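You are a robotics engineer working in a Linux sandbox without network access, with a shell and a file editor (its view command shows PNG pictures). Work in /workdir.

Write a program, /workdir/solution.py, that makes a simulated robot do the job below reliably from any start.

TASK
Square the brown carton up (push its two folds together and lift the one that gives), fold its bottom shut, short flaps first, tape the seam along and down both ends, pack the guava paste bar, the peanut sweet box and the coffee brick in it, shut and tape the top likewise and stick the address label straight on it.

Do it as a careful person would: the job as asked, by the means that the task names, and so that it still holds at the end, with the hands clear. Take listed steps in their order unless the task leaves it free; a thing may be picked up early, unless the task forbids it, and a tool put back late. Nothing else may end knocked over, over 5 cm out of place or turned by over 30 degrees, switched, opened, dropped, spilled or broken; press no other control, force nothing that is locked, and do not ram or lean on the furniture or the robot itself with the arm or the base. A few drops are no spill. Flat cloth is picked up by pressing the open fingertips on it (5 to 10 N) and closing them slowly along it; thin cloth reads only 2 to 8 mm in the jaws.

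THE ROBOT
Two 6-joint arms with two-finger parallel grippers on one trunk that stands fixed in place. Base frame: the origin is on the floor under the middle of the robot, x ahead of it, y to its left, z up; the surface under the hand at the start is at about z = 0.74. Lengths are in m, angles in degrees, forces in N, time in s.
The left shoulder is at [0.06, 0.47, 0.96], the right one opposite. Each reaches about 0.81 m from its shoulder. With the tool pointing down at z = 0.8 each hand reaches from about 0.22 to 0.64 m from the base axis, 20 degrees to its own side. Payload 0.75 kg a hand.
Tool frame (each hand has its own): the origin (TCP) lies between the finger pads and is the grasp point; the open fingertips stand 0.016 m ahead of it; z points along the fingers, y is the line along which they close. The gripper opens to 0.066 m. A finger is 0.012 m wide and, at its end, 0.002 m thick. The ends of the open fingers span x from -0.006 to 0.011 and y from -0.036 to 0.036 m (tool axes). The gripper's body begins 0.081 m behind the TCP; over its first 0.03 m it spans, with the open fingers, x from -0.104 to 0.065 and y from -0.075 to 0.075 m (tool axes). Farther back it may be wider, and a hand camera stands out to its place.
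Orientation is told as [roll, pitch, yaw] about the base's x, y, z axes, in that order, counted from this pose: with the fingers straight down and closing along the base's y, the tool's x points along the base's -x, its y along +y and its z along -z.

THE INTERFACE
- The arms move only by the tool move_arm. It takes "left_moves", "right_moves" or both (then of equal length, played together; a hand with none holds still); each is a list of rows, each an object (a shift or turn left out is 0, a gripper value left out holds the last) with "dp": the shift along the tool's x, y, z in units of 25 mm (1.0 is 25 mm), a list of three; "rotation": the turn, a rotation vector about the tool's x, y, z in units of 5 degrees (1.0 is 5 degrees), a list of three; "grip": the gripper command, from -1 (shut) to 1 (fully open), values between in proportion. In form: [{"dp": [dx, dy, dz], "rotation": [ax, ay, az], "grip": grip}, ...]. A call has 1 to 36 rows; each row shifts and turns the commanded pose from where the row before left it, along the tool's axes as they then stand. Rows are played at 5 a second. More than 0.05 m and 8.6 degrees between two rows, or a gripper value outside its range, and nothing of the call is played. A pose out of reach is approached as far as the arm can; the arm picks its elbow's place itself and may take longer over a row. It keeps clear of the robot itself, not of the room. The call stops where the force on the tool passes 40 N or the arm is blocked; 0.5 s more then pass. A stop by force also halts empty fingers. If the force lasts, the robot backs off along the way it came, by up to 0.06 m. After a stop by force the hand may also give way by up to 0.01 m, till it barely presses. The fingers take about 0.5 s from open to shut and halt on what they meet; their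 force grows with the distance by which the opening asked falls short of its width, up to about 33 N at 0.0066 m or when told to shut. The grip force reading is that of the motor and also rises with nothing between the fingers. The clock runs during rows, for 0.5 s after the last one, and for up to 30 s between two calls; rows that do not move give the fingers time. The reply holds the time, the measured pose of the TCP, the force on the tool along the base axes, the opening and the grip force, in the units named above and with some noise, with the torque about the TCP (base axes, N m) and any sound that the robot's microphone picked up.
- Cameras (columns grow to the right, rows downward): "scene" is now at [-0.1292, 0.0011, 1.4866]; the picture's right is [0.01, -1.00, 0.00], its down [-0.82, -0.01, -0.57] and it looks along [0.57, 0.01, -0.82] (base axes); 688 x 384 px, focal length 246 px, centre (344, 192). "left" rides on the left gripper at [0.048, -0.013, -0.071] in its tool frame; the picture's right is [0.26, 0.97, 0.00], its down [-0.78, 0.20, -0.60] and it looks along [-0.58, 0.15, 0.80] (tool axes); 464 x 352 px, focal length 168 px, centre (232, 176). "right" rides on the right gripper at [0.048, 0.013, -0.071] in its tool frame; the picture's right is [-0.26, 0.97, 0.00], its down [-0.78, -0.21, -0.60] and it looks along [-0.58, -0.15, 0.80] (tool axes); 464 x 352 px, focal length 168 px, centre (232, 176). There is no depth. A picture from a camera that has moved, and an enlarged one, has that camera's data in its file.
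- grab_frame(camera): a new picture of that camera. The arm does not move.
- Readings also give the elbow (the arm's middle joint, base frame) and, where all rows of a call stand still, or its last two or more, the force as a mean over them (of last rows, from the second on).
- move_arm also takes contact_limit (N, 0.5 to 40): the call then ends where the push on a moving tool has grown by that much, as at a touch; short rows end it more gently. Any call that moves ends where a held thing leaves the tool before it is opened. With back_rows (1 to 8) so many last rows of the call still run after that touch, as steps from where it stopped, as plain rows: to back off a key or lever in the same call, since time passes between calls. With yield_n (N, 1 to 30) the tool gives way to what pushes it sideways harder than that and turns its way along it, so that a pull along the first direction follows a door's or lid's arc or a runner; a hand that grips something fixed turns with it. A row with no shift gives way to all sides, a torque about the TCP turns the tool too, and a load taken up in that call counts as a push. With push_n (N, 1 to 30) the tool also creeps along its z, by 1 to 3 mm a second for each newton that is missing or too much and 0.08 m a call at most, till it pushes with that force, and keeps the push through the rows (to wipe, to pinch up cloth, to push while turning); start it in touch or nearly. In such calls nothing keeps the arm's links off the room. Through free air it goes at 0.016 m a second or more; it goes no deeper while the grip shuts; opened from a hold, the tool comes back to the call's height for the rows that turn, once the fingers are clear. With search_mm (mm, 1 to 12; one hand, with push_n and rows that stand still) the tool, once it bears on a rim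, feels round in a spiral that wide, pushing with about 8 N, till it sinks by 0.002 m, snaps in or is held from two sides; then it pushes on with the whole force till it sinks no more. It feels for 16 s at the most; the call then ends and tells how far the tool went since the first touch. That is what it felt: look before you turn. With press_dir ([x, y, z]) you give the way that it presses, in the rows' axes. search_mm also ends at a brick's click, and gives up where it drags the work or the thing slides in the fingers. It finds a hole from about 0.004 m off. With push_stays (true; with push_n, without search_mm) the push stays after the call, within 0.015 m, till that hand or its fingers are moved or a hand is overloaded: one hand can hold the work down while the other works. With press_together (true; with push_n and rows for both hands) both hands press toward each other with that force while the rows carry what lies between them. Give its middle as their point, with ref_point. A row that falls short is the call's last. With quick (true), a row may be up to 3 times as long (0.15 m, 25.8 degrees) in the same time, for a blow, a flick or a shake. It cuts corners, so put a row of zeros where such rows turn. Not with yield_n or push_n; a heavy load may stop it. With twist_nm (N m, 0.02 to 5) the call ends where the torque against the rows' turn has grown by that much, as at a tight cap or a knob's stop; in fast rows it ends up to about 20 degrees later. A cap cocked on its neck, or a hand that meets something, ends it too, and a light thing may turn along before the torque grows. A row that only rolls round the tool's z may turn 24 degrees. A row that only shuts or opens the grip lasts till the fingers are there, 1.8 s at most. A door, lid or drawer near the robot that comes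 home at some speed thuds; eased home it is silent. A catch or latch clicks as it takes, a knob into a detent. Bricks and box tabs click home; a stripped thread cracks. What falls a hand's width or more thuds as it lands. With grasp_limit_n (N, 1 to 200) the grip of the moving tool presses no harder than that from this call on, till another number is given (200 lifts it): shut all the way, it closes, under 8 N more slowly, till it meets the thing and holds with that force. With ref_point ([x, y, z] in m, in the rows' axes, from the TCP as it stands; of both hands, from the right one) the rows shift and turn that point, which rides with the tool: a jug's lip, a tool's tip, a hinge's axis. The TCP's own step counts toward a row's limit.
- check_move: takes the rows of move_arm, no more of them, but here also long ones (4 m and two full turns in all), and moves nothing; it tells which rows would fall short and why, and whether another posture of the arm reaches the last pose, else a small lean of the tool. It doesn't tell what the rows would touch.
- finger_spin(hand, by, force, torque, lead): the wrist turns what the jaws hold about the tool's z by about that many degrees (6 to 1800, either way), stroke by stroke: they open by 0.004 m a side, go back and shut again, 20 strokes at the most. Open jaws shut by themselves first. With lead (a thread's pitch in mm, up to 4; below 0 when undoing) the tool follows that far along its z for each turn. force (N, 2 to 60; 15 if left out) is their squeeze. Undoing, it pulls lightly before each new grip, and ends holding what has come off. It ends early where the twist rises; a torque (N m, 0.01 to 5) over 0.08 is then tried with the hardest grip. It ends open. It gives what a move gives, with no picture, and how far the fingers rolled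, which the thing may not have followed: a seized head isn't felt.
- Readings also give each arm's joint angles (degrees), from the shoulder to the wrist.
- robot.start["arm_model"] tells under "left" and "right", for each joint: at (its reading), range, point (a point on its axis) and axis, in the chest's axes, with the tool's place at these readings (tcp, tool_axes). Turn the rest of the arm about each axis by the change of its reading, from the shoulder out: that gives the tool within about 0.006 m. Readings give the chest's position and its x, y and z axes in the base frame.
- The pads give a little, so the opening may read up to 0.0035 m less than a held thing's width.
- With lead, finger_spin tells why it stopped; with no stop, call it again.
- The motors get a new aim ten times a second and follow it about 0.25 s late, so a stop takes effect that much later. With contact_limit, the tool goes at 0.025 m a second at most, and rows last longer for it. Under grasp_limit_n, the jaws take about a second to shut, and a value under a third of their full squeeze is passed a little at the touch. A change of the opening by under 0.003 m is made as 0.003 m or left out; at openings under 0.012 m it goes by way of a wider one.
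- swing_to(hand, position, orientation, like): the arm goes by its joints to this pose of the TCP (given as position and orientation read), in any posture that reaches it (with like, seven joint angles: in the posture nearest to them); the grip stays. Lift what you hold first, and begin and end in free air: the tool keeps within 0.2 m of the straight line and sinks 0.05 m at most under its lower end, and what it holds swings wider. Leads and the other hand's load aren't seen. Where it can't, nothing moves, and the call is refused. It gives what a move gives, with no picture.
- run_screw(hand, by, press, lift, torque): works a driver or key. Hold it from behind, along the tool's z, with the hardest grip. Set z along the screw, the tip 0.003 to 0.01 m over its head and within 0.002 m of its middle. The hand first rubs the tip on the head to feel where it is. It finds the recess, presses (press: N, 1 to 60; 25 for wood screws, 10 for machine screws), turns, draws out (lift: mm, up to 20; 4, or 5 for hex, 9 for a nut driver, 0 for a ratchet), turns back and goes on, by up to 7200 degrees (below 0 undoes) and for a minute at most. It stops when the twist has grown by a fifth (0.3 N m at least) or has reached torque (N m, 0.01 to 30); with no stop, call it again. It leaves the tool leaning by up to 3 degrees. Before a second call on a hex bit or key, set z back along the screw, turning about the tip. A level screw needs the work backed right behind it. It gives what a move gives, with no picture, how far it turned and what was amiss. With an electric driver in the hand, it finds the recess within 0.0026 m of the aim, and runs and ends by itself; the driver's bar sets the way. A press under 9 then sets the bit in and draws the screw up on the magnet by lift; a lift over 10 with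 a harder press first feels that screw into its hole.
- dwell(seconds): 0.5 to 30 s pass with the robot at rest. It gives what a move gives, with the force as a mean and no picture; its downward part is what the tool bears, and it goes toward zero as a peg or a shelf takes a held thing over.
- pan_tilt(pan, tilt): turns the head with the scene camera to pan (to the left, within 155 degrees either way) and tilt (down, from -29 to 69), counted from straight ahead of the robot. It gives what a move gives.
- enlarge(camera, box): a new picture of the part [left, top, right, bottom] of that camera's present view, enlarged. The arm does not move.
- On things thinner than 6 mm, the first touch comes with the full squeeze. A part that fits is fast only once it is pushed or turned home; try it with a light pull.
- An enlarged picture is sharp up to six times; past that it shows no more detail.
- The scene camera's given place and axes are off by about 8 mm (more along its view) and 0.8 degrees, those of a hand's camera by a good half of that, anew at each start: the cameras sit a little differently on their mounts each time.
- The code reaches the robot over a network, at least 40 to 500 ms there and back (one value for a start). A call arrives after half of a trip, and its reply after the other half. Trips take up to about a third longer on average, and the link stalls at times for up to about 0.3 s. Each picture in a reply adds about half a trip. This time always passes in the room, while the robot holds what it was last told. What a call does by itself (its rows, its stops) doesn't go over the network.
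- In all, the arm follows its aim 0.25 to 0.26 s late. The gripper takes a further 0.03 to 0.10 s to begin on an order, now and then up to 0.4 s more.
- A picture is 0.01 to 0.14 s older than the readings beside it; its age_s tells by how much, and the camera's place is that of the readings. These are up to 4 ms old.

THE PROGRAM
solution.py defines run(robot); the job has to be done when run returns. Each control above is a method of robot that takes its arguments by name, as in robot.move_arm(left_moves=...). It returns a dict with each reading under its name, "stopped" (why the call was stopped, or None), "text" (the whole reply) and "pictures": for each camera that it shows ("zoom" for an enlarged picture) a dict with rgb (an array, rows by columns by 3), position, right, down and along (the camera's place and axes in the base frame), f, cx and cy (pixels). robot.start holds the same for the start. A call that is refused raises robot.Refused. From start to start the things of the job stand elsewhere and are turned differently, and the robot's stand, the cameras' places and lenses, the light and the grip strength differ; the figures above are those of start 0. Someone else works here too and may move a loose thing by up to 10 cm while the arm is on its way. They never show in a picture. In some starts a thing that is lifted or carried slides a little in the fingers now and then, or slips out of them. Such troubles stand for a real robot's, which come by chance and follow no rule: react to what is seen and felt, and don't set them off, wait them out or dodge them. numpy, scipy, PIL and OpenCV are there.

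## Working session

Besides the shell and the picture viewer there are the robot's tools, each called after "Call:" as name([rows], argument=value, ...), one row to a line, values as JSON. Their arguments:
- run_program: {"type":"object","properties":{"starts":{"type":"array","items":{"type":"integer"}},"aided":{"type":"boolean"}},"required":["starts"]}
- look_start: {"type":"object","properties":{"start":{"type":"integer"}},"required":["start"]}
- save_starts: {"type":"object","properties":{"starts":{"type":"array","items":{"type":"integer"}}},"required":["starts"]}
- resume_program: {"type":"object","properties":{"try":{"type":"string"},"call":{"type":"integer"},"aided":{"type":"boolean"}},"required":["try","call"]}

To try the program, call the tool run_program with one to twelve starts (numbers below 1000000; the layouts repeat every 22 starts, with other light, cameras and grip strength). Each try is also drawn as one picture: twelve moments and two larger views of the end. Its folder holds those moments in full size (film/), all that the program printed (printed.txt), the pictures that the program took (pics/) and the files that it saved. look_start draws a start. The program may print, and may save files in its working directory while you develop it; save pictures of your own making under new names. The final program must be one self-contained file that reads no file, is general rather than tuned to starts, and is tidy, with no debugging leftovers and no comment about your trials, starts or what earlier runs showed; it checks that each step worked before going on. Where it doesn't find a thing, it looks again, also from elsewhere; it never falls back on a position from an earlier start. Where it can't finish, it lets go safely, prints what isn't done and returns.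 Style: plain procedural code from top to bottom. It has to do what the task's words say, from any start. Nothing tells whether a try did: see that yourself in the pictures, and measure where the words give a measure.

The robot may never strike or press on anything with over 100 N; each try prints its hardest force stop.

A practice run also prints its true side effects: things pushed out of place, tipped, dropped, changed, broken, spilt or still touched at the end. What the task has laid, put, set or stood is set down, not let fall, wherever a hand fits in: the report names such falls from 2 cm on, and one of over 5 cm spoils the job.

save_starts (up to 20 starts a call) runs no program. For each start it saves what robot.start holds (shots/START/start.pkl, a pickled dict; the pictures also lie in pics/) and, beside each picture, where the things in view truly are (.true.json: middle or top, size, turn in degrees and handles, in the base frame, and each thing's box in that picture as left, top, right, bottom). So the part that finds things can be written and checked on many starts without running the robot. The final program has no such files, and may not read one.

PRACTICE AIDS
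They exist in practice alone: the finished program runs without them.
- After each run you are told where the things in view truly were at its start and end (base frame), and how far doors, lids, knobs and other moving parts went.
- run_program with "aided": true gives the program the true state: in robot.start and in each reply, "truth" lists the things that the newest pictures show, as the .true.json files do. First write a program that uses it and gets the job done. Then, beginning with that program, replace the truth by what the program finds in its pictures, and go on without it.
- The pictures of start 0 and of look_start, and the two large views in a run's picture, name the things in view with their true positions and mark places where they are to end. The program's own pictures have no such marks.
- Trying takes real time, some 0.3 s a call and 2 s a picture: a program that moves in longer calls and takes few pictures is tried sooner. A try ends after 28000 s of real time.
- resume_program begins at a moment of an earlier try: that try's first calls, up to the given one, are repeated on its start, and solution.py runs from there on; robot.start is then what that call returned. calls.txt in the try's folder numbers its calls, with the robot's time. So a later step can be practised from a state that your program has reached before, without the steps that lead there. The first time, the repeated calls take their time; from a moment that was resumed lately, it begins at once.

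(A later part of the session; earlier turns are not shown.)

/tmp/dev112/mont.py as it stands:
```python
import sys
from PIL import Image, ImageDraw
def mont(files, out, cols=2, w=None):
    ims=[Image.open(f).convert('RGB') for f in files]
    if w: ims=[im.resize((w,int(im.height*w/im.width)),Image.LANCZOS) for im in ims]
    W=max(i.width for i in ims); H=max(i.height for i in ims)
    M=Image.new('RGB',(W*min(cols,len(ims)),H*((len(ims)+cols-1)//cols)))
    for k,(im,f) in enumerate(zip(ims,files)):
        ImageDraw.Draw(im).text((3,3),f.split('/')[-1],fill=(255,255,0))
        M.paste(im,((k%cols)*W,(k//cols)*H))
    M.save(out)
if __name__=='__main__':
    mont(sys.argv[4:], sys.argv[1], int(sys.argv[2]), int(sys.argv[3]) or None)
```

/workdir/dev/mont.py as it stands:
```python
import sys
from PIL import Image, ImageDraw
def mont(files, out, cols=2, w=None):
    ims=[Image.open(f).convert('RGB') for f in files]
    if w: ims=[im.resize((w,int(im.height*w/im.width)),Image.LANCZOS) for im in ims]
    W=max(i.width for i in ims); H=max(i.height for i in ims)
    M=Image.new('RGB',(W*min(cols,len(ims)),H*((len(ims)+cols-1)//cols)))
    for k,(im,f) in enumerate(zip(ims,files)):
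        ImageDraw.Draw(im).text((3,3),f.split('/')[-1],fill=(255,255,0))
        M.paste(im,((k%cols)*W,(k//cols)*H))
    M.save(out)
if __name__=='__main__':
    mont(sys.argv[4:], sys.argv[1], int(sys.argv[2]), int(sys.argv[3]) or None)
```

```bash
cd /workdir/dev; cat pack.py; ls ../runs/178_start8009 | head -100
```

```text
# ---------------------------------------------------------------- packing

def ware_pose(p, azimuth, lean=0.0, tilt=20):
    """The left hand round a ware whose underside has its middle at p."""
    turn = rot(along(azimuth), lean)
    return p + turn @ (0.035 * Z - 0.002 * along(azimuth)), turn @ aim(azimuth, tilt)


def grasp_for(x):
    """From which end and at what tilt a ware is best taken; None if the arm has no room to spare for any."""
    def spare(azimuth, z):
        pose = ware_pose(V(*x[:2], TABLE + z), azimuth, 0, tilt)
        q = joints('left', pose)
        return min(margin('left', pose), q[2] - 35, abs(q[4]) - 8)
    for tilt in (20, 14, 8, 2, -4):
        room, azimuth = max((min(spare(a, z) for z in (0, 0.03, 0.06, 0.1)), a) for a in (x[2], x[2] + 180))
        if room > 4:
            return azimuth, tilt


def draw_near(name, x):
    """Press on a ware that lies too far off, and drag it toward the shoulder."""
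    def fingers(d, z):
        return poke(top - d * along(out) + z * Z, out, np.interp(way - d, (0, 0.2), (12, 40)))
    top = V(*x[:2], TABLE + GOODS[name][1][2])
    out, way = heading(top - SHOULDER['left']), max(np.linalg.norm((top - SHOULDER['left'])[:2]) - 0.52, 0.03)
    down = {'push_n': 5, 'press_dir': list(fingers(0, 0)[1].T @ -Z)}
    swing('left', fingers(0.03, 0.08))
    go('left', fingers(0, 0.025), grip=0)
    stays(ware(name), x, 0.4, 'left')
    learn('left')
    go('left', fingers(0, 0.004), speed=0.03, hold=5, **down); sh('on','left')
    go('left', fingers(way, 0.004), speed=0.05, **down); sh('drawn','left')
    go('left', fingers(way, 0.1))
    learn('left')
    park('left')


def holds_ware():
    return holds('left', 0.03, 0.062)


def pick(name):
    def over(z):
        return ware_pose(V(*x[:2], TABLE + z), azimuth + wrap(x[2] - azimuth, 180), 0, tilt)
    x = find_ware(name)
    if not grasp_for(x):
        draw_near(name, x)
        x = find_ware(name)
    require(grasp_for(x), 'the %s is out of reach' % name)
    azimuth, tilt = grasp_for(x); tell('grasp', grasp_for(x))
    swing('left', over(0.13))
    go('left', over(0.065), grip=1)
    go('left', over(0.048), speed=0.05, hold=1)
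    learn('left')
    x = stays(ware(name), x, 0.6, 'left')
    go('left', over(0.036), speed=0.03, hold=1)
    arrive('left', within=0.002); sh('over','left')
    go('left', over(0), speed=0.05)
    grip('left', -1, grasp_limit_n=14); sh('shut','left')
    if not holds_ware():
        grip('left', 1)
        raise Trouble('the %s is not between the fingers' % name)
    S['taken']['left'], S['picked'] = (over(0), S['q']['left']), name
    bear('left', GOODS[name][2])
    go('left', over(0.08), speed=0.1)
    shift('left', 0.3 * (V(0.4, 0.35, TABLE) - V(*x[:2], TABLE)) + 0.14 * Z)


def slid(name):
    """How far the held ware has slid ahead through the fingers."""
    def shape(ahead, up, pitch):
        return placed([(colour, block(-size / 2, size / 2) + V(ahead, 0, up))], p, R @ aim(0, 20).T @ rot(Y, pitch))
    (p, R), (colour, size, _) = now('left'), GOODS[name]
    pictures = [picture('left'), close_up(p, 0.45)]; keep('entry',pictures[0]); keep('entry2',pictures[1])
    fits = [fit(pictures, shape, V(pitch / 2000, size[2] / 2 - 0.035, pitch), V(0.005, 0.004, 5), trust=20) for pitch in (0, -60, 60)]
    scores = V(1.1, 1, 1) * [sum(support(P, shape(*x)) for P in pictures) for x in fits]; tell('seat', *[x * (1000, 1000, 1) for x in fits], scores // 100)
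    return fits[scores.argmax()][0]


def place(name, side):
    """Lay the held ware across the carton's floor: at its left end (1), its right end (-1) or in the middle (0)."""
    def at(n, e, z, lean):
        return ware_pose(m + n * along(yaw) + e * along(yaw + 90) + (0.0075 + z) * Z, yaw, lean)
    m, yaw = carton_place()
    swing('left', at(0, 0.21, 0.23, -10))
    wait(0.5)
    require(holds_ware(), 'the %s has slipped out' % name)
    ahead = slid(name)
    if abs(ahead) > 0.018:
        put_back('left', np.sign(ahead))
        raise Trouble('the %s has slid in the fingers' % name)
    go('left', at(0, 0.03, 0.215, -10))
    go('left', at(0, 0.03, 0.195, -10), speed=0.05)
    learn('left')
    carton_stays()
    require(holds_ware(), 'the %s has slipped out' % name)
    go('left', [at(0, 0.02, 0.165, -8), at(0.02, 0.015, 0.125, -5), at(0.02, 0.01, 0.08, 0), at(0.006, 0.02 * side, 0.055, 10 * side)], speed=0.08)
    go('left', [at(0.006, 0.06 * side, 0.03, 22 * side), at(0.01, 0.089 * side, 0.012 * abs(side), 25 * side)], speed=0.05, hold=1); sh('down','left')
    bear('left')
    grip('left', 1)
    go('left', [at(0.012, 0.075 * side, 0.04, 22 * side), at(0.016, 0.02 * side, 0.07, 10 * side), at(0.02, 0.01, 0.12, -5), at(0.02, 0.03, 0.21, -10)], speed=0.1)


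def packed(name):
    """Whether the left hand's camera sees the ware's colour on the carton's floor. Shaded card passes for a dark orange."""
    (m, yaw), colour = carton_place(), GOODS[name][0]
    floor = V(*[[m + rot(Z, yaw) @ V(n, e, 0.038) for n in np.linspace(-0.05, 0.07, 50)] for e in np.linspace(-0.115, 0.115, 90)])
    swing('left', (m + V(-0.035, 0.05, 0.245), aim(-55, 0)))
    go('left', S['goal']['left'], grip=1, hold=2)
    P = picture('left'); keep('inside',P)
    park('left')
    lit = P['rgb'][..., 0] > 70 if colour == 'orange' else 1
    share = np.mean(sample(P, maps(P)[colour] * lit, floor) > 0); tell('inside', share)
    return share > 0.11


def pack(name, side):
    if holds_ware() and not stands_at(SQUARE_ON):
        put_back('left')
    if not holds_ware():
        carry(SQUARE_ON)
        if S.get('picked') == name and packed(name):
            return
        pick(name)
    place(name, side)
    require(packed(name), 'the %s is not in the carton' % name)
calls.txt
film
film.png
log.txt
pics
printed.txt
s01_table.json
s01_table.png
s02_stand.json
s02_stand.png
s03_stays_red3.json
s03_stays_red3.png
s04_fit.json
s04_fit.png
s05_fit.json
s05_fit.png
s06_taped.json
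s06_taped.png
s07_far.json
s07_far.png
s08_caged.json
s08_caged.png
s09_flipped.json
s09_flipped.png
s10_stays_red1.json
s10_stays_red1.png
s11_entry.json
s11_entry.png
s12_entry2.json
s12_entry2.png
s13_inside.json
s13_inside.png
s14_stays_orange1.json
s14_stays_orange1.png
s15_trouble.json
s15_trouble.png
s16_inside.json
s16_inside.png
s17_poor_orange1.json
s17_poor_orange1.png
s18_trouble.json
s18_trouble.png
s19_inside.json
s19_inside.png
s20_stays_orange1.json
s20_stays_orange1.png
s21_stays_orange1.json
s21_stays_orange1.png
s22_entry.json
s22_entry.png
s23_entry2.json
s23_entry2.png
s24_trouble.json
s24_trouble.png
s25_inside.json
s25_inside.png
s26_stays_orange1.json
s26_stays_orange1.png
s27_entry.json
s27_entry.png
s28_entry2.json
s28_entry2.png
s29_trouble.json
s29_trouble.png
s30_inside.json
s30_inside.png
s31_stays_orange1.json
s31_stays_orange1.png
s32_trouble.json
s32_trouble.png
s33_inside.json
s33_inside.png
s34_stays_orange1.json
s34_stays_orange1.png
s35_entry.json
s35_entry.png
s36_entry2.json
s36_entry2.png
solution.py
```

```bash
cd /workdir/dev; cat core.py; tail -80 ../runs/178_start8009/log.txt
```

```text
import re
from contextlib import suppress
import numpy as np
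import cv2
from scipy.optimize import least_squares, minimize
from scipy.spatial.transform import Rotation as Rot

X, Y, Z = np.eye(3)
DOWN = np.diag([-1.0, 1.0, -1.0])
HANDS = ('left', 'right')
SIDE = {'left': 1, 'right': -1}
SHOULDER = {'left': np.array([0.06, 0.47, 0.96]), 'right': np.array([0.06, -0.47, 0.96])}
HEAD = np.array([-0.13, 0.0, 1.49])
TABLE = 0.74
TIP = 0.0155
STIFFNESS = np.array([78.0, 750.0, 700.0, 33.0, 110.0, 8.0])
SENSE = {'left': np.array([-1, 1, 1, -1, 1, -1]), 'right': np.ones(6)}
PARK = (-10, -15, 100, 0, 80, 0)
S = {}


class Trouble(Exception):
    """A step could not be done."""


# ---------------------------------------------------------------- geometry

def V(*a):
    return np.array(a, float)


def unit(v):
    return np.asarray(v, float) / np.linalg.norm(v)


def rot(axis, deg):
    return cv2.Rodrigues(unit(axis) * np.radians(deg))[0]


def turned(v):
    return cv2.Rodrigues(np.radians(v))[0]


def rotvec(R):
    return Rot.from_matrix(R).as_rotvec(degrees=True)


def wrap(a, period=360.0):
    return (a + period / 2) % period - period / 2


def heading(v):
    return np.degrees(np.arctan2(v[1], v[0]))


def along(deg):
    return V(np.cos(np.radians(deg)), np.sin(np.radians(deg)), 0)


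def frame(z, y):
    """Tool axes with the fingers along z, closing as nearly as may be along y."""
    z = unit(z)
    y = unit(y - z * (z @ y))
    return np.stack([np.cross(y, z), y, z], 1)


def aim(azimuth, tilt, roll=0.0):
    """Tool axes with the fingers tilted from straight down toward the azimuth."""
    return rot(Z, azimuth) @ rot(Y, -tilt) @ DOWN @ rot(Z, roll)


def tip(p, R):
    """The pose that puts the middle of the fingertips at p."""
    return p - TIP * R[:, 2], R


def poke(p, azimuth, tilt):
    return tip(p, aim(azimuth, tilt))


def between(a, b, t):
    return a[0] + (b[0] - a[0]) * t, a[1] @ turned(rotvec(a[1].T @ b[1]) * t)


def forward(h, q):
    """Pose of the TCP at the joint angles q."""
    R, p = rot(Z, q[0]) @ rot(Y, q[1]), SHOULDER[h]
    p = p + R @ V(0.06, 0, 0.3)
    R = R @ rot(Y, q[2])
    p = p + 0.3 * R[:, 2]
    R = R @ rot(Z, q[3]) @ rot(Y, q[4]) @ rot(Z, q[5])
    return p + 0.2 * R[:, 2], R


def joints(h, pose, near=np.zeros(6)):
    """Joint angles for a pose, with the wrist in the posture nearest to `near`."""
    p, R = pose
    w = p - 0.2 * R[:, 2] - SHOULDER[h]
    d = np.clip(np.linalg.norm(w), 0.05, 0.6055)
    lift = np.degrees(np.arctan2(np.hypot(w[0], w[1]), w[2]))
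    upper = lift - np.degrees(np.arccos((0.0036 + d * d) / (0.61188 * d)))
    lower = lift + np.degrees(np.arccos((d * d - 0.0036) / (0.6 * d)))
    M = (rot(Z, heading(w)) @ rot(Y, lower)).T @ R
    bend, a = np.degrees(np.arccos(np.clip(M[2, 2], -1, 1))), heading(M[:, 2])
    if abs(wrap(a - near[3])) > 90:
        a, bend = a + 180, -bend
    a = near[3] + wrap(a - near[3])
    roll = heading(((rot(Z, a) @ rot(Y, bend)).T @ M)[:, 0])
    return V(heading(w), upper - 11.31, lower - upper + 11.31, a, bend, near[5] + wrap(roll - near[5]))


def margin(h, pose, near=np.zeros(6)):
    """Degrees that the tightest joint has to spare at a pose."""
    q = joints(h, pose, near)
    return min(103 + SIDE[h] * q[0], 68 - q[1], q[2] - 24, 165 - q[2], 172 - abs(q[3]), 123 - q[4], q[4] + 100, 172 - abs(q[5]))


# ---------------------------------------------------------------- arms

def take(reply):
    if 'left_position' in reply:
        S['r'] = reply
    note(reply)
    return reply


def wait(seconds):
    take(S['robot'].dwell(seconds=seconds))


def told(h):
    """The hand's pose as the motors tell it."""
    r = S['r']
    return V(*r[h + '_position']), Rot.from_euler('xyz', r[h + '_orientation'], degrees=True).as_matrix() @ DOWN


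def read_joints(h):
    return joints(h, told(h), np.delete(S['r'][h + '_joint angles'], 2) * SENSE[h]) + S['offset'][h]


def now(h):
    return forward(h, read_joints(h))


def width(h):
    return S['r'][h + '_gripper_width']


def holds(h, least=0.001, most=0.064):
    return least < width(h) < most and S['r'][h + '_grip_force'] > 5


def torques(h, q, push, point=TIP * Z):
    """Joint torques with which a point that rides with the tool pushes with the given force."""
    R, p, axes, points = np.eye(3), SHOULDER[h], [], []
    for axis, angle, link in zip((Z, Y, Y, Z, Y, Z), q, (0 * Z, V(0.06, 0, 0.3), 0.3 * Z, 0 * Z, 0.2 * Z, point)):
        axes.append(R @ axis)
        points.append(p)
        R = R @ rot(axis, angle)
        p = p + R @ link
    return np.cross(axes, p - np.array(points)) @ push


def give(h, d):
    """How far the fingertips yield along d for each newton."""
    return np.sum(torques(h, S['q'][h], d) ** 2 / STIFFNESS)


def lead(h, q):
    """What the command has to lie beyond the joint angles q, for sag, friction and the push asked."""
    upper, hand = 0.306 * np.sin(np.radians(q[1] + 11.3)), 0.7 * torques(h, q, -Z)
    hand[1] = 0.15 * forward(h, q)[1][:, 2] @ along(q[0])
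    drag = V(0.15, 0.52 + 1.6 * max(upper, 0), 0.52, 0.22, 0.27, 0.25)
    sag = V(0, -0.45 - 3.3 * upper - 1.9 * hand[1], -0.4, -1.6 * hand[3], -0.15 * np.cos(np.radians(q[3])) - 1.6 * hand[4], 0)
    effort = torques(h, q, S['push'][h], S['point'][h]) + torques(h, q, *S['load'][h])
    return drag * S['slip'][h] + sag + S['bias'][h] + np.degrees(effort / STIFFNESS) - S['offset'][h]


def bear(h, weight=0.0, middle=0 * Z, point=TIP * Z):
    """Note what the hand carries, and with which point of that it will push; both in the tool's axes."""
    S['load'][h], S['point'][h] = (weight * Z, middle), point


def adopt(h):
    """Take the place where the hand is for the place where it should be."""
    S['goal'][h], S['q'][h] = now(h), read_joints(h)


def settle(h, push):
    """Start afresh from the readings, knowing only with what force the hand pushes."""
    adopt(h)
    S['push'][h] = push
    S['cmd'][h] = forward(h, S['q'][h] + lead(h, S['q'][h]))[0], S['cmd'][h][1]


def begin(robot):
    S.update(robot=robot, goal={}, q={}, cmd={}, slip={}, bias={}, push={}, point={}, load={}, whole={}, gains={}, taken={}, drifted=set(HANDS))
    S.update(offset={h: np.zeros(6) for h in HANDS}, mount={c: np.zeros(6) for c in HANDS + ('scene',)})
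    take(robot.start)
    for h in HANDS:
        S['slip'][h], S['bias'][h], S['push'][h] = np.zeros(6), np.zeros(6), np.zeros(3)
        bear(h)
        adopt(h)
        S['cmd'][h] = forward(h, S['q'][h] + lead(h, S['q'][h]))


def commands(paths, push):
    """For each row, the pose to send to each hand, so that it passes its path with the push asked."""
    count = len(next(iter(paths.values())))
    steps = {h: (f - S['push'][h]) / count for h, f in push.items()}
    sent = [{h: S['cmd'][h] for h in paths}]
    for k in range(count):
        row, last = {}, sent[-1]
        for h, path in paths.items():
            q = joints(h, path[k], S['q'][h])
            check_reach(h, path[k], q)
            S['push'][h] = S['push'][h] + steps.get(h, 0)
            S['slip'][h] = np.clip(S['slip'][h] + (q - S['q'][h]) / 0.2, -1, 1)
            S['q'][h], S['goal'][h], row[h] = q, path[k], forward(h, q + lead(h, q))
        n = 1 + int(max(max(np.linalg.norm(row[h][0] - last[h][0]) / 0.048,
                            np.linalg.norm(rotvec(last[h][1].T @ row[h][1])) / 8.4) for h in paths))
        sent += [{h: between(last[h], row[h], (i + 1) / n) for h in paths} for i in range(n)]
    return sent


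def play(paths, grips, push=None, **options):
    """Play poses at five a second, easing over to the push asked."""
    everything = commands(paths, push or {})
    for first in range(0, len(everything) - 1, 36):
        sent, rows = everything[first:first + 37], {}
        for h in paths:
            rows[h + '_moves'] = [{'dp': (a[h][1].T @ (b[h][0] - a[h][0]) / 0.025).tolist(),
                                   'rotation': (rotvec(a[h][1].T @ b[h][1]) / 5).tolist(),
                                   **({'grip': float(grips[h])} if h in grips else {})} for a, b in zip(sent, sent[1:])]
        reply = take(S['robot'].move_arm(**rows, **options))
        S['cmd'].update(sent[-1])
        if first + 37 >= len(everything):
            S['q'].update({h: joints(h, S['goal'][h], read_joints(h)) for h in paths if abs(read_joints(h) - S['q'][h])[3] > 90})
        why = reply['stopped'] or next((key for key in reply if 'out of reach' in key), None)
        if why or 'push_n' in options:
            S['drifted'] |= set(paths)
        if why:
            said(why)
            row = re.search(r'row (\d+)', why)
            for h in paths:
                adopt(h)
                S['push'][h] = np.zeros(3)
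                if not reply['stopped']:
                    S['cmd'][h] = forward(h, S['q'][h] + lead(h, S['q'][h]))
                elif row and "row's line" in why:
                    k = min(int(row.group(1)), len(sent) - 1)
                    (a, _), (b, R) = sent[k - 1][h], sent[k][h]
                    S['cmd'][h] = a + (b - a) * ((told(h)[0] - a) @ (b - a)) / ((b - a) @ (b - a) + 1e-9), R
                else:
                    S['cmd'][h] = told(h)
            raise Trouble('a move was cut short (%s)' % why.split(';')[0])


def move(left=None, right=None, speed=0.18, turn=35, grips=None, hold=0, **options):
    """Move one or both hands in straight lines through a pose or a list of poses."""
    ways = {h: w if isinstance(w, list) else [w] for h, w in zip(HANDS, (left, right)) if w is not None}
    paths, last = {h: [] for h in ways}, dict(S['goal'])
    for k in range(max(len(w) for w in ways.values())):
        goal = {h: w[min(k, len(w) - 1)] for h, w in ways.items()}
        n = max(max(np.linalg.norm(goal[h][0] - last[h][0]) / speed,
                    np.linalg.norm(rotvec(last[h][1].T @ goal[h][1])) / turn) for h in ways)
        n = max(1, int(np.ceil(5 * n - 1e-6)))
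        for h in ways:
            paths[h] += [between(last[h], goal[h], (i + 1) / n) for i in range(n)]
        last.update(goal)
    play({h: paths[h] + [last[h]] * hold for h in ways}, grips or {}, **options)


def glide(goal, pace=1.0):
    """Move the arms evenly to these joint angles."""
    rows = 1 + int(max(np.abs((q - S['q'][h]) / (6, 6, 7, 9, 9, 12)).max() for h, q in goal.items()) / pace)
    play({h: [forward(h, S['q'][h] + (q - S['q'][h]) * (k + 1) / rows) for k in range(rows)] for h, q in goal.items()}, {})


def swing(h, pose, near=np.zeros(6)):
    """Go to a pose by the joints, into the wrist posture nearest to `near`."""
    def reaches(q):
        slip = np.clip((q - S['q'][h]) / 0.2, -1, 1)
        S['slip'][h], S['bias'][h], S['push'][h] = slip, np.zeros(6), np.zeros(3)
        p, R = forward(h, q + lead(h, q))
        with suppress(S['robot'].Refused):
            reply = take(S['robot'].swing_to(hand=h, position=p.tolist(), like=np.insert(q * SENSE[h], 2, 0).tolist(),
                                             orientation=Rot.from_matrix(R @ DOWN).as_euler('xyz', degrees=True).tolist()))
            S['goal'][h], S['q'][h], S['cmd'][h] = forward(h, q), q, (p, R)
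            S['drifted'].discard(h)
            require(not reply['stopped'], 'the %s arm met something' % h)
            return True
        said('swing refused %s %s' % (S['q'][h].round(), q.round()))
    goal = joints(h, pose, near)
    if not reaches(goal):
        for q in ((goal + S['q'][h]) / 2 + V(0, -8, -5, 0, 0, 0), goal):
            if not reaches(q):
                glide({h: q})


def park(*hands):
    """Take the hands up and aside, out of the scene camera's way."""
    for h in hands:
        swing(h, forward(h, PARK * SENSE[h]))


def back(pose, d):
    return pose[0] - d * pose[1][:, 2], pose[1]


def withdraw():
    """Draw the hands back and up from wherever they are, as far as the arms allow, and park them."""
    for h in HANDS:
        if not holds(h):
            bear(h)
        if np.abs(S['q'][h] - PARK * SENSE[h]).max() > 3:
            for way in (-0.06 * S['goal'][h][1][:, 2], 0.08 * Z + 0.04 * unit(SHOULDER[h] - S['goal'][h][0])):
                if S['goal'][h][0][2] < 1.04:
                    with suppress(Trouble):
                        shift(h, way, push=0 * Z)
            park(h)


def put_back(h, hanging=0):
    """Set what the hand holds down where it was taken; in an arc if its far end (1) or near end (-1) hangs down."""
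    def arc(a):
        return p + 0.1 * np.sin(a) * Z - 0.08 * hanging * (1 - np.cos(a)) * R[:, 0] * (1, 1, 0), R
    (p, R), posture = S['taken'].pop(h)
    withdraw()
    swing(h, (arc(1.3)[0] + 0.07 * Z, R), posture)
    go(h, arc(1.3), speed=0.05)
    learn(h)
    go(h, [arc(a) for a in (1, 0.7, 0.35, 0)], speed=0.04, hold=1); sh('put',h)
    bear(h)
    grip(h, min(width(h) / 0.033 - 0.3, 1))
    go(h, back((p, R), 0.07), speed=0.06)
    withdraw()


def attempt(step, *args):
    """Do a step, beginning it again if it goes wrong."""
    for _ in range(5):
        try:
            return step(*args)
        except Trouble as trouble:
            failed(step, trouble)
            withdraw()
    return step(*args)


def go(h, way, grip=None, push=None, **options):
    move(**{h: way}, grips=None if grip is None else {h: grip}, push=None if push is None else {h: push}, **options)


def shift(h, d, **options):
    go(h, (S['goal'][h][0] + d, S['goal'][h][1]), **options)


def grip(h, value, **options):
    play({h: [S['goal'][h]]}, {h: value}, **options)


def press(h, newtons):
    """Lean on what is under the fingertips, and go on leaning."""
    go(h, S['goal'][h], push_n=newtons, press_dir=list(S['goal'][h][1].T @ -Z), push_stays=True, hold=8)
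    settle(h, -newtons * Z)


def learn(*hands):
    """In free air: learn by how much the joints miss their aim, and allow for it from now on."""
    for h in hands:
        p, R = now(h)
        if h in S['drifted']:
            S['drifted'].discard(h)
            S['cmd'][h], p = (S['cmd'][h][0] - lag(h), S['cmd'][h][1]), S['goal'][h][0]
        miss = S['q'][h] - joints(h, (p, R), S['q'][h])
        if abs(S['q'][h][4]) < 15:
            miss[5], miss[3] = miss[5] + miss[3], 0
        S['bias'][h] = np.clip(S['bias'][h] + miss, -5, 5)


def arrive(*hands, within=0.003):
    """In free air: make good what the hands still miss of their aim."""
    for _ in range(3):
        if max(np.linalg.norm(lag(h)) for h in hands) < within:
            return
        learn(*hands)
        move(**{h: S['goal'][h] for h in hands}, hold=1)


def require(condition, complaint):
    if not condition:
        raise Trouble(complaint)


def lag(h):
    """From where the hand is to where it should be."""
    return S['goal'][h][0] - now(h)[0]
   seen red1 scene [348 343  89] moved [ 0 -3  4] vis 0.96 col 0.97 spilt 0.00
   seen red1 scene [347 343  89] moved [0 0 0] vis 0.96 col 0.97 spilt 0.00
   grasp [88.701 20.   ]
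   seen stays red1 left [352 346  90] moved [5 3 1] vis 0.91 col 0.96 spilt 0.01
over 509s |l 353 344 812 lag -1,0,-1 F-5,3,2  
shut 512s |l 352 345 775 lag -0,-1,0 F-2,0,5 w53.6  
   seat [ -0.045 -20.26   -0.428] [ -7.346  -6.082 -24.345] [ 15.749 -19.761 101.414] [301. 258. 215.]
   seen stays brown5 scene [421   1  -1] moved [1 0 0] vis 0.79 col 0.97 spilt 0.00
down 527s |l 428 -74 792 lag -0,1,-1 F-8,13,-1 w53.6  
   inside 0.18955555555555556
STEP 8 #352 536s packing the peanut sweet box [[0.42028927095614055, 0.0010019680187577217, -0.7700351589158356], 0.1025, 0, 0, 0, [0.5001459514550033, -0.323918542136217, 1.7560258731327199]]
   seen brown5 scene [418   1   0] moved [-2  0  0] vis 0.93 col 0.98 spilt 0.00
   seen orange1 scene [612 380  79] moved [-10 -10   7] vis 0.97 col 0.94 spilt 0.00
   seen orange1 scene [612 379  80] moved [0 0 0] vis 0.97 col 0.94 spilt 0.00
   grasp [79.701 20.   ]
   seen stays orange1 left [623 388  81] moved [10  9  1] vis 0.95 col 0.94 spilt 0.01
over 545s |l 624 387 811 lag -1,-1,-0 F-10,3,1  
shut 548s |l 622 387 772 lag 1,-1,3 F10,-4,6 w55.1  
  stop: row 4 (left hand): the held thing left the tool
TROUBLE #366 550s a move was cut short (stopped in row 4 (left hand): the held thing left the tool) | pack:1624 pick:1565
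at 550s |l 623 385 857 lag 0,0,0 F9,-2,1 w31.2 |r 384 -529 1098 lag 2,1,0 F2,0,2  
   seen brown5 scene [419   1  -1] moved [0 0 0] vis 0.93 col 0.97 spilt 0.00
   inside 0.027777777777777776
   seen orange1 scene [616 379  79] moved [-6 -7  8] vis 0.97 col 0.94 spilt 0.00
   seen orange1 scene [615 379  80] moved [-1  0  1] vis 0.97 col 0.94 spilt 0.00
   grasp [79.693 20.   ]
   seen stays orange1 left [673 428  80] moved [58 50  0] vis 0.77 col 0.87 spilt 0.00
TROUBLE #382 566s something was moved while the hand was on its way | pack:1624 pick:1555 stays:778
at 566s |l 613 375 823 lag 1,2,-0 F2,0,3 |r 384 -529 1098 lag 2,1,0 F-1,-0,1  
   seen brown5 scene [418   1  -1] moved [0 0 0] vis 0.93 col 0.98 spilt 0.00
   inside 0.03311111111111111
   seen orange1 left [681 442  81] moved [  0   5 -14] vis 0.95 col 0.92 spilt 0.00
   seen orange1 left [681 442  81] moved [0 0 0] vis 0.94 col 0.92 spilt 0.00
   seen stays orange1 left [684 446  80] moved [ 3  4 -1] vis 0.97 col 0.92 spilt 0.00
on 586s |l 676 442 791 lag -2,-0,4 F2,0,9 w32.8  
drawn 588s |l 585 442 791 lag -9,5,6 F8,-1,10 w32.5  
   seen orange1 scene [614 448 104] moved [-10  -7   2] vis 0.97 col 0.92 spilt 0.00
   seen orange1 scene [614 449 103] moved [0 0 0] vis 0.96 col 0.92 spilt 0.00
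   grasp [283.319  20.   ]
   seen stays orange1 left [622 449 102] moved [ 8  0 -1] vis 0.94 col 0.94 spilt 0.00
over 598s |l 622 450 812 lag -0,1,-1 F-13,-1,1  
shut 600s |l 620 450 773 lag 1,0,2 F0,1,4 w55.1  
   seat [ 24.261 -19.446  -9.429] [ -29.759    8.918 -101.116] [ 34.273 -16.484  62.3  ] [141. 112. 116.]
put 618s |l 621 451 773 lag 1,-1,2 F-4,-0,3 w55.1  
TROUBLE #429 626s the peanut sweet box has slid in the fingers | pack:1625 place:1591
at 626s |l 387 528 1097 lag -1,-1,1 F7,2,3 |r 384 -529 1098 lag 2,1,0 F-0,-0,0  
   seen brown5 scene [418   1  -1] moved [0 0 0] vis 0.93 col 0.97 spilt 0.00
   inside 0.02688888888888889
   seen orange1 scene [614 450 103] moved [-6  0 12] vis 0.97 col 0.92 spilt 0.00
   seen orange1 scene [614 449 103] moved [0 0 0] vis 0.97 col 0.92 spilt 0.00
   grasp [282.841  20.   ]
   seen stays orange1 left [622 450 102] moved [ 8  1 -1] vis 0.93 col 0.95 spilt 0.00
over 638s |l 622 451 811 lag 0,1,-0 F-12,-1,2  
shut 641s |l 621 452 774 lag 1,0,1 F-1,-0,4 w55.1  
   seat [ 24.022 -20.049  -9.838] [-26.944 -15.862 -80.552] [ 34.365 -16.497  62.785] [139.  81. 115.]
put 659s |l 621 452 776 lag 1,-0,-1 F2,0,1 w55.1  
TROUBLE #461 666s the peanut sweet box has slid in the fingers | pack:1625 place:1591
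at 666s |l 386 528 1097 lag -0,-1,1 F7,1,4 |r 384 -529 1098 lag 2,1,0 F0,-1,0  
   seen brown5 scene [418   1  -1] moved [0 0 0] vis 0.93 col 0.97 spilt 0.00
   inside 0.028444444444444446
   seen orange1 scene [615 450 103] moved [-8  2  7] vis 0.96 col 0.92 spilt 0.00
   seen orange1 scene [614 450 104] moved [0 0 0] vis 0.96 col 0.92 spilt 0.00
   grasp [283.617  20.   ]
   seen stays orange1 left [622 450 103] moved [ 8  0 -1] vis 0.93 col 0.95 spilt 0.00
over 679s |l 623 452 812 lag -1,0,-1 F-13,-1,0  
shut 682s |l 621 453 772 lag 1,-0,3 F-2,-0,4 w55.1  
  stop: row 4 (left hand): the held thing left the tool
TROUBLE #478 684s a move was cut short (stopped in row 4 (left hand): the held thing left the tool) | pack:1624 pick:1565
at 684s |l 623 453 856 lag 0,0,0 F4,1,0 w36.4 |r 384 -529 1098 lag 2,1,0 F-0,-1,-0  
   seen brown5 scene [418   1  -1] moved [0 0 0] vis 0.93 col 0.97 spilt 0.00
   inside 0.025111111111111112
   seen orange1 scene [618 450 105] moved [-12   0  -6] vis 0.96 col 0.92 spilt 0.00
   seen orange1 scene [618 450 105] moved [0 0 0] vis 0.96 col 0.92 spilt 0.00
   grasp [284.908  20.   ]
   seen stays orange1 left [625 450 103] moved [ 7  1 -2] vis 0.93 col 0.95 spilt 0.00
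over 702s |l 625 451 812 lag -1,1,-1 F3,1,2  
shut 705s |l 624 451 773 lag 1,1,2 F-1,-0,4 w55.1  
   seat [ 22.316 -23.812 -13.381] [-24.972  -2.413 -82.434] [ 41.431 -14.877  70.27 ] [126.  90. 100.]
put 723s |l 626 452 778 lag -1,0,-3 F-2,0,6 w55.1  
ABORT step 8 Trouble('the peanut sweet box has slid in the fingers') pack:1625 place:1591
```

```bash
cd /workdir/dev; R=../runs/178_start8009; python3 mont.py /tmp/m.png 3 620 $R/s14_stays_orange1.png $R/s15_trouble.png $R/s22_entry.png $R/s23_entry2.png $R/s27_entry.png $R/s28_entry2.png $R/s35_entry.png $R/s36_entry2.png $R/s32_trouble.png; cat $R/printed.txt | tail -20; grep -n "GOODS" see.py things.py | head
```

```text
gains {'scene': array([0.9922, 1.0066, 1.0012])}
TROUBLE #366 550s a move was cut short (stopped in row 4 (left hand): the held thing left the tool) | pack:1624 pick:1565
TROUBLE #382 566s something was moved while the hand was on its way | pack:1624 pick:1555 stays:778
TROUBLE #429 626s the peanut sweet box has slid in the fingers | pack:1625 place:1591
TROUBLE #461 666s the peanut sweet box has slid in the fingers | pack:1625 place:1591
TROUBLE #478 684s a move was cut short (stopped in row 4 (left hand): the held thing left the tool) | pack:1624 pick:1565
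ABORT step 8 Trouble('the peanut sweet box has slid in the fingers') pack:1625 place:1591
things.py:5:GOODS = {'guava paste bar': ('red', V(0.11, 0.055, 0.038), 3.0), 'peanut sweet box': ('orange', V(0.125, 0.056, 0.038), 1.6),
things.py:23:    colour, size, _ = GOODS[name]
```

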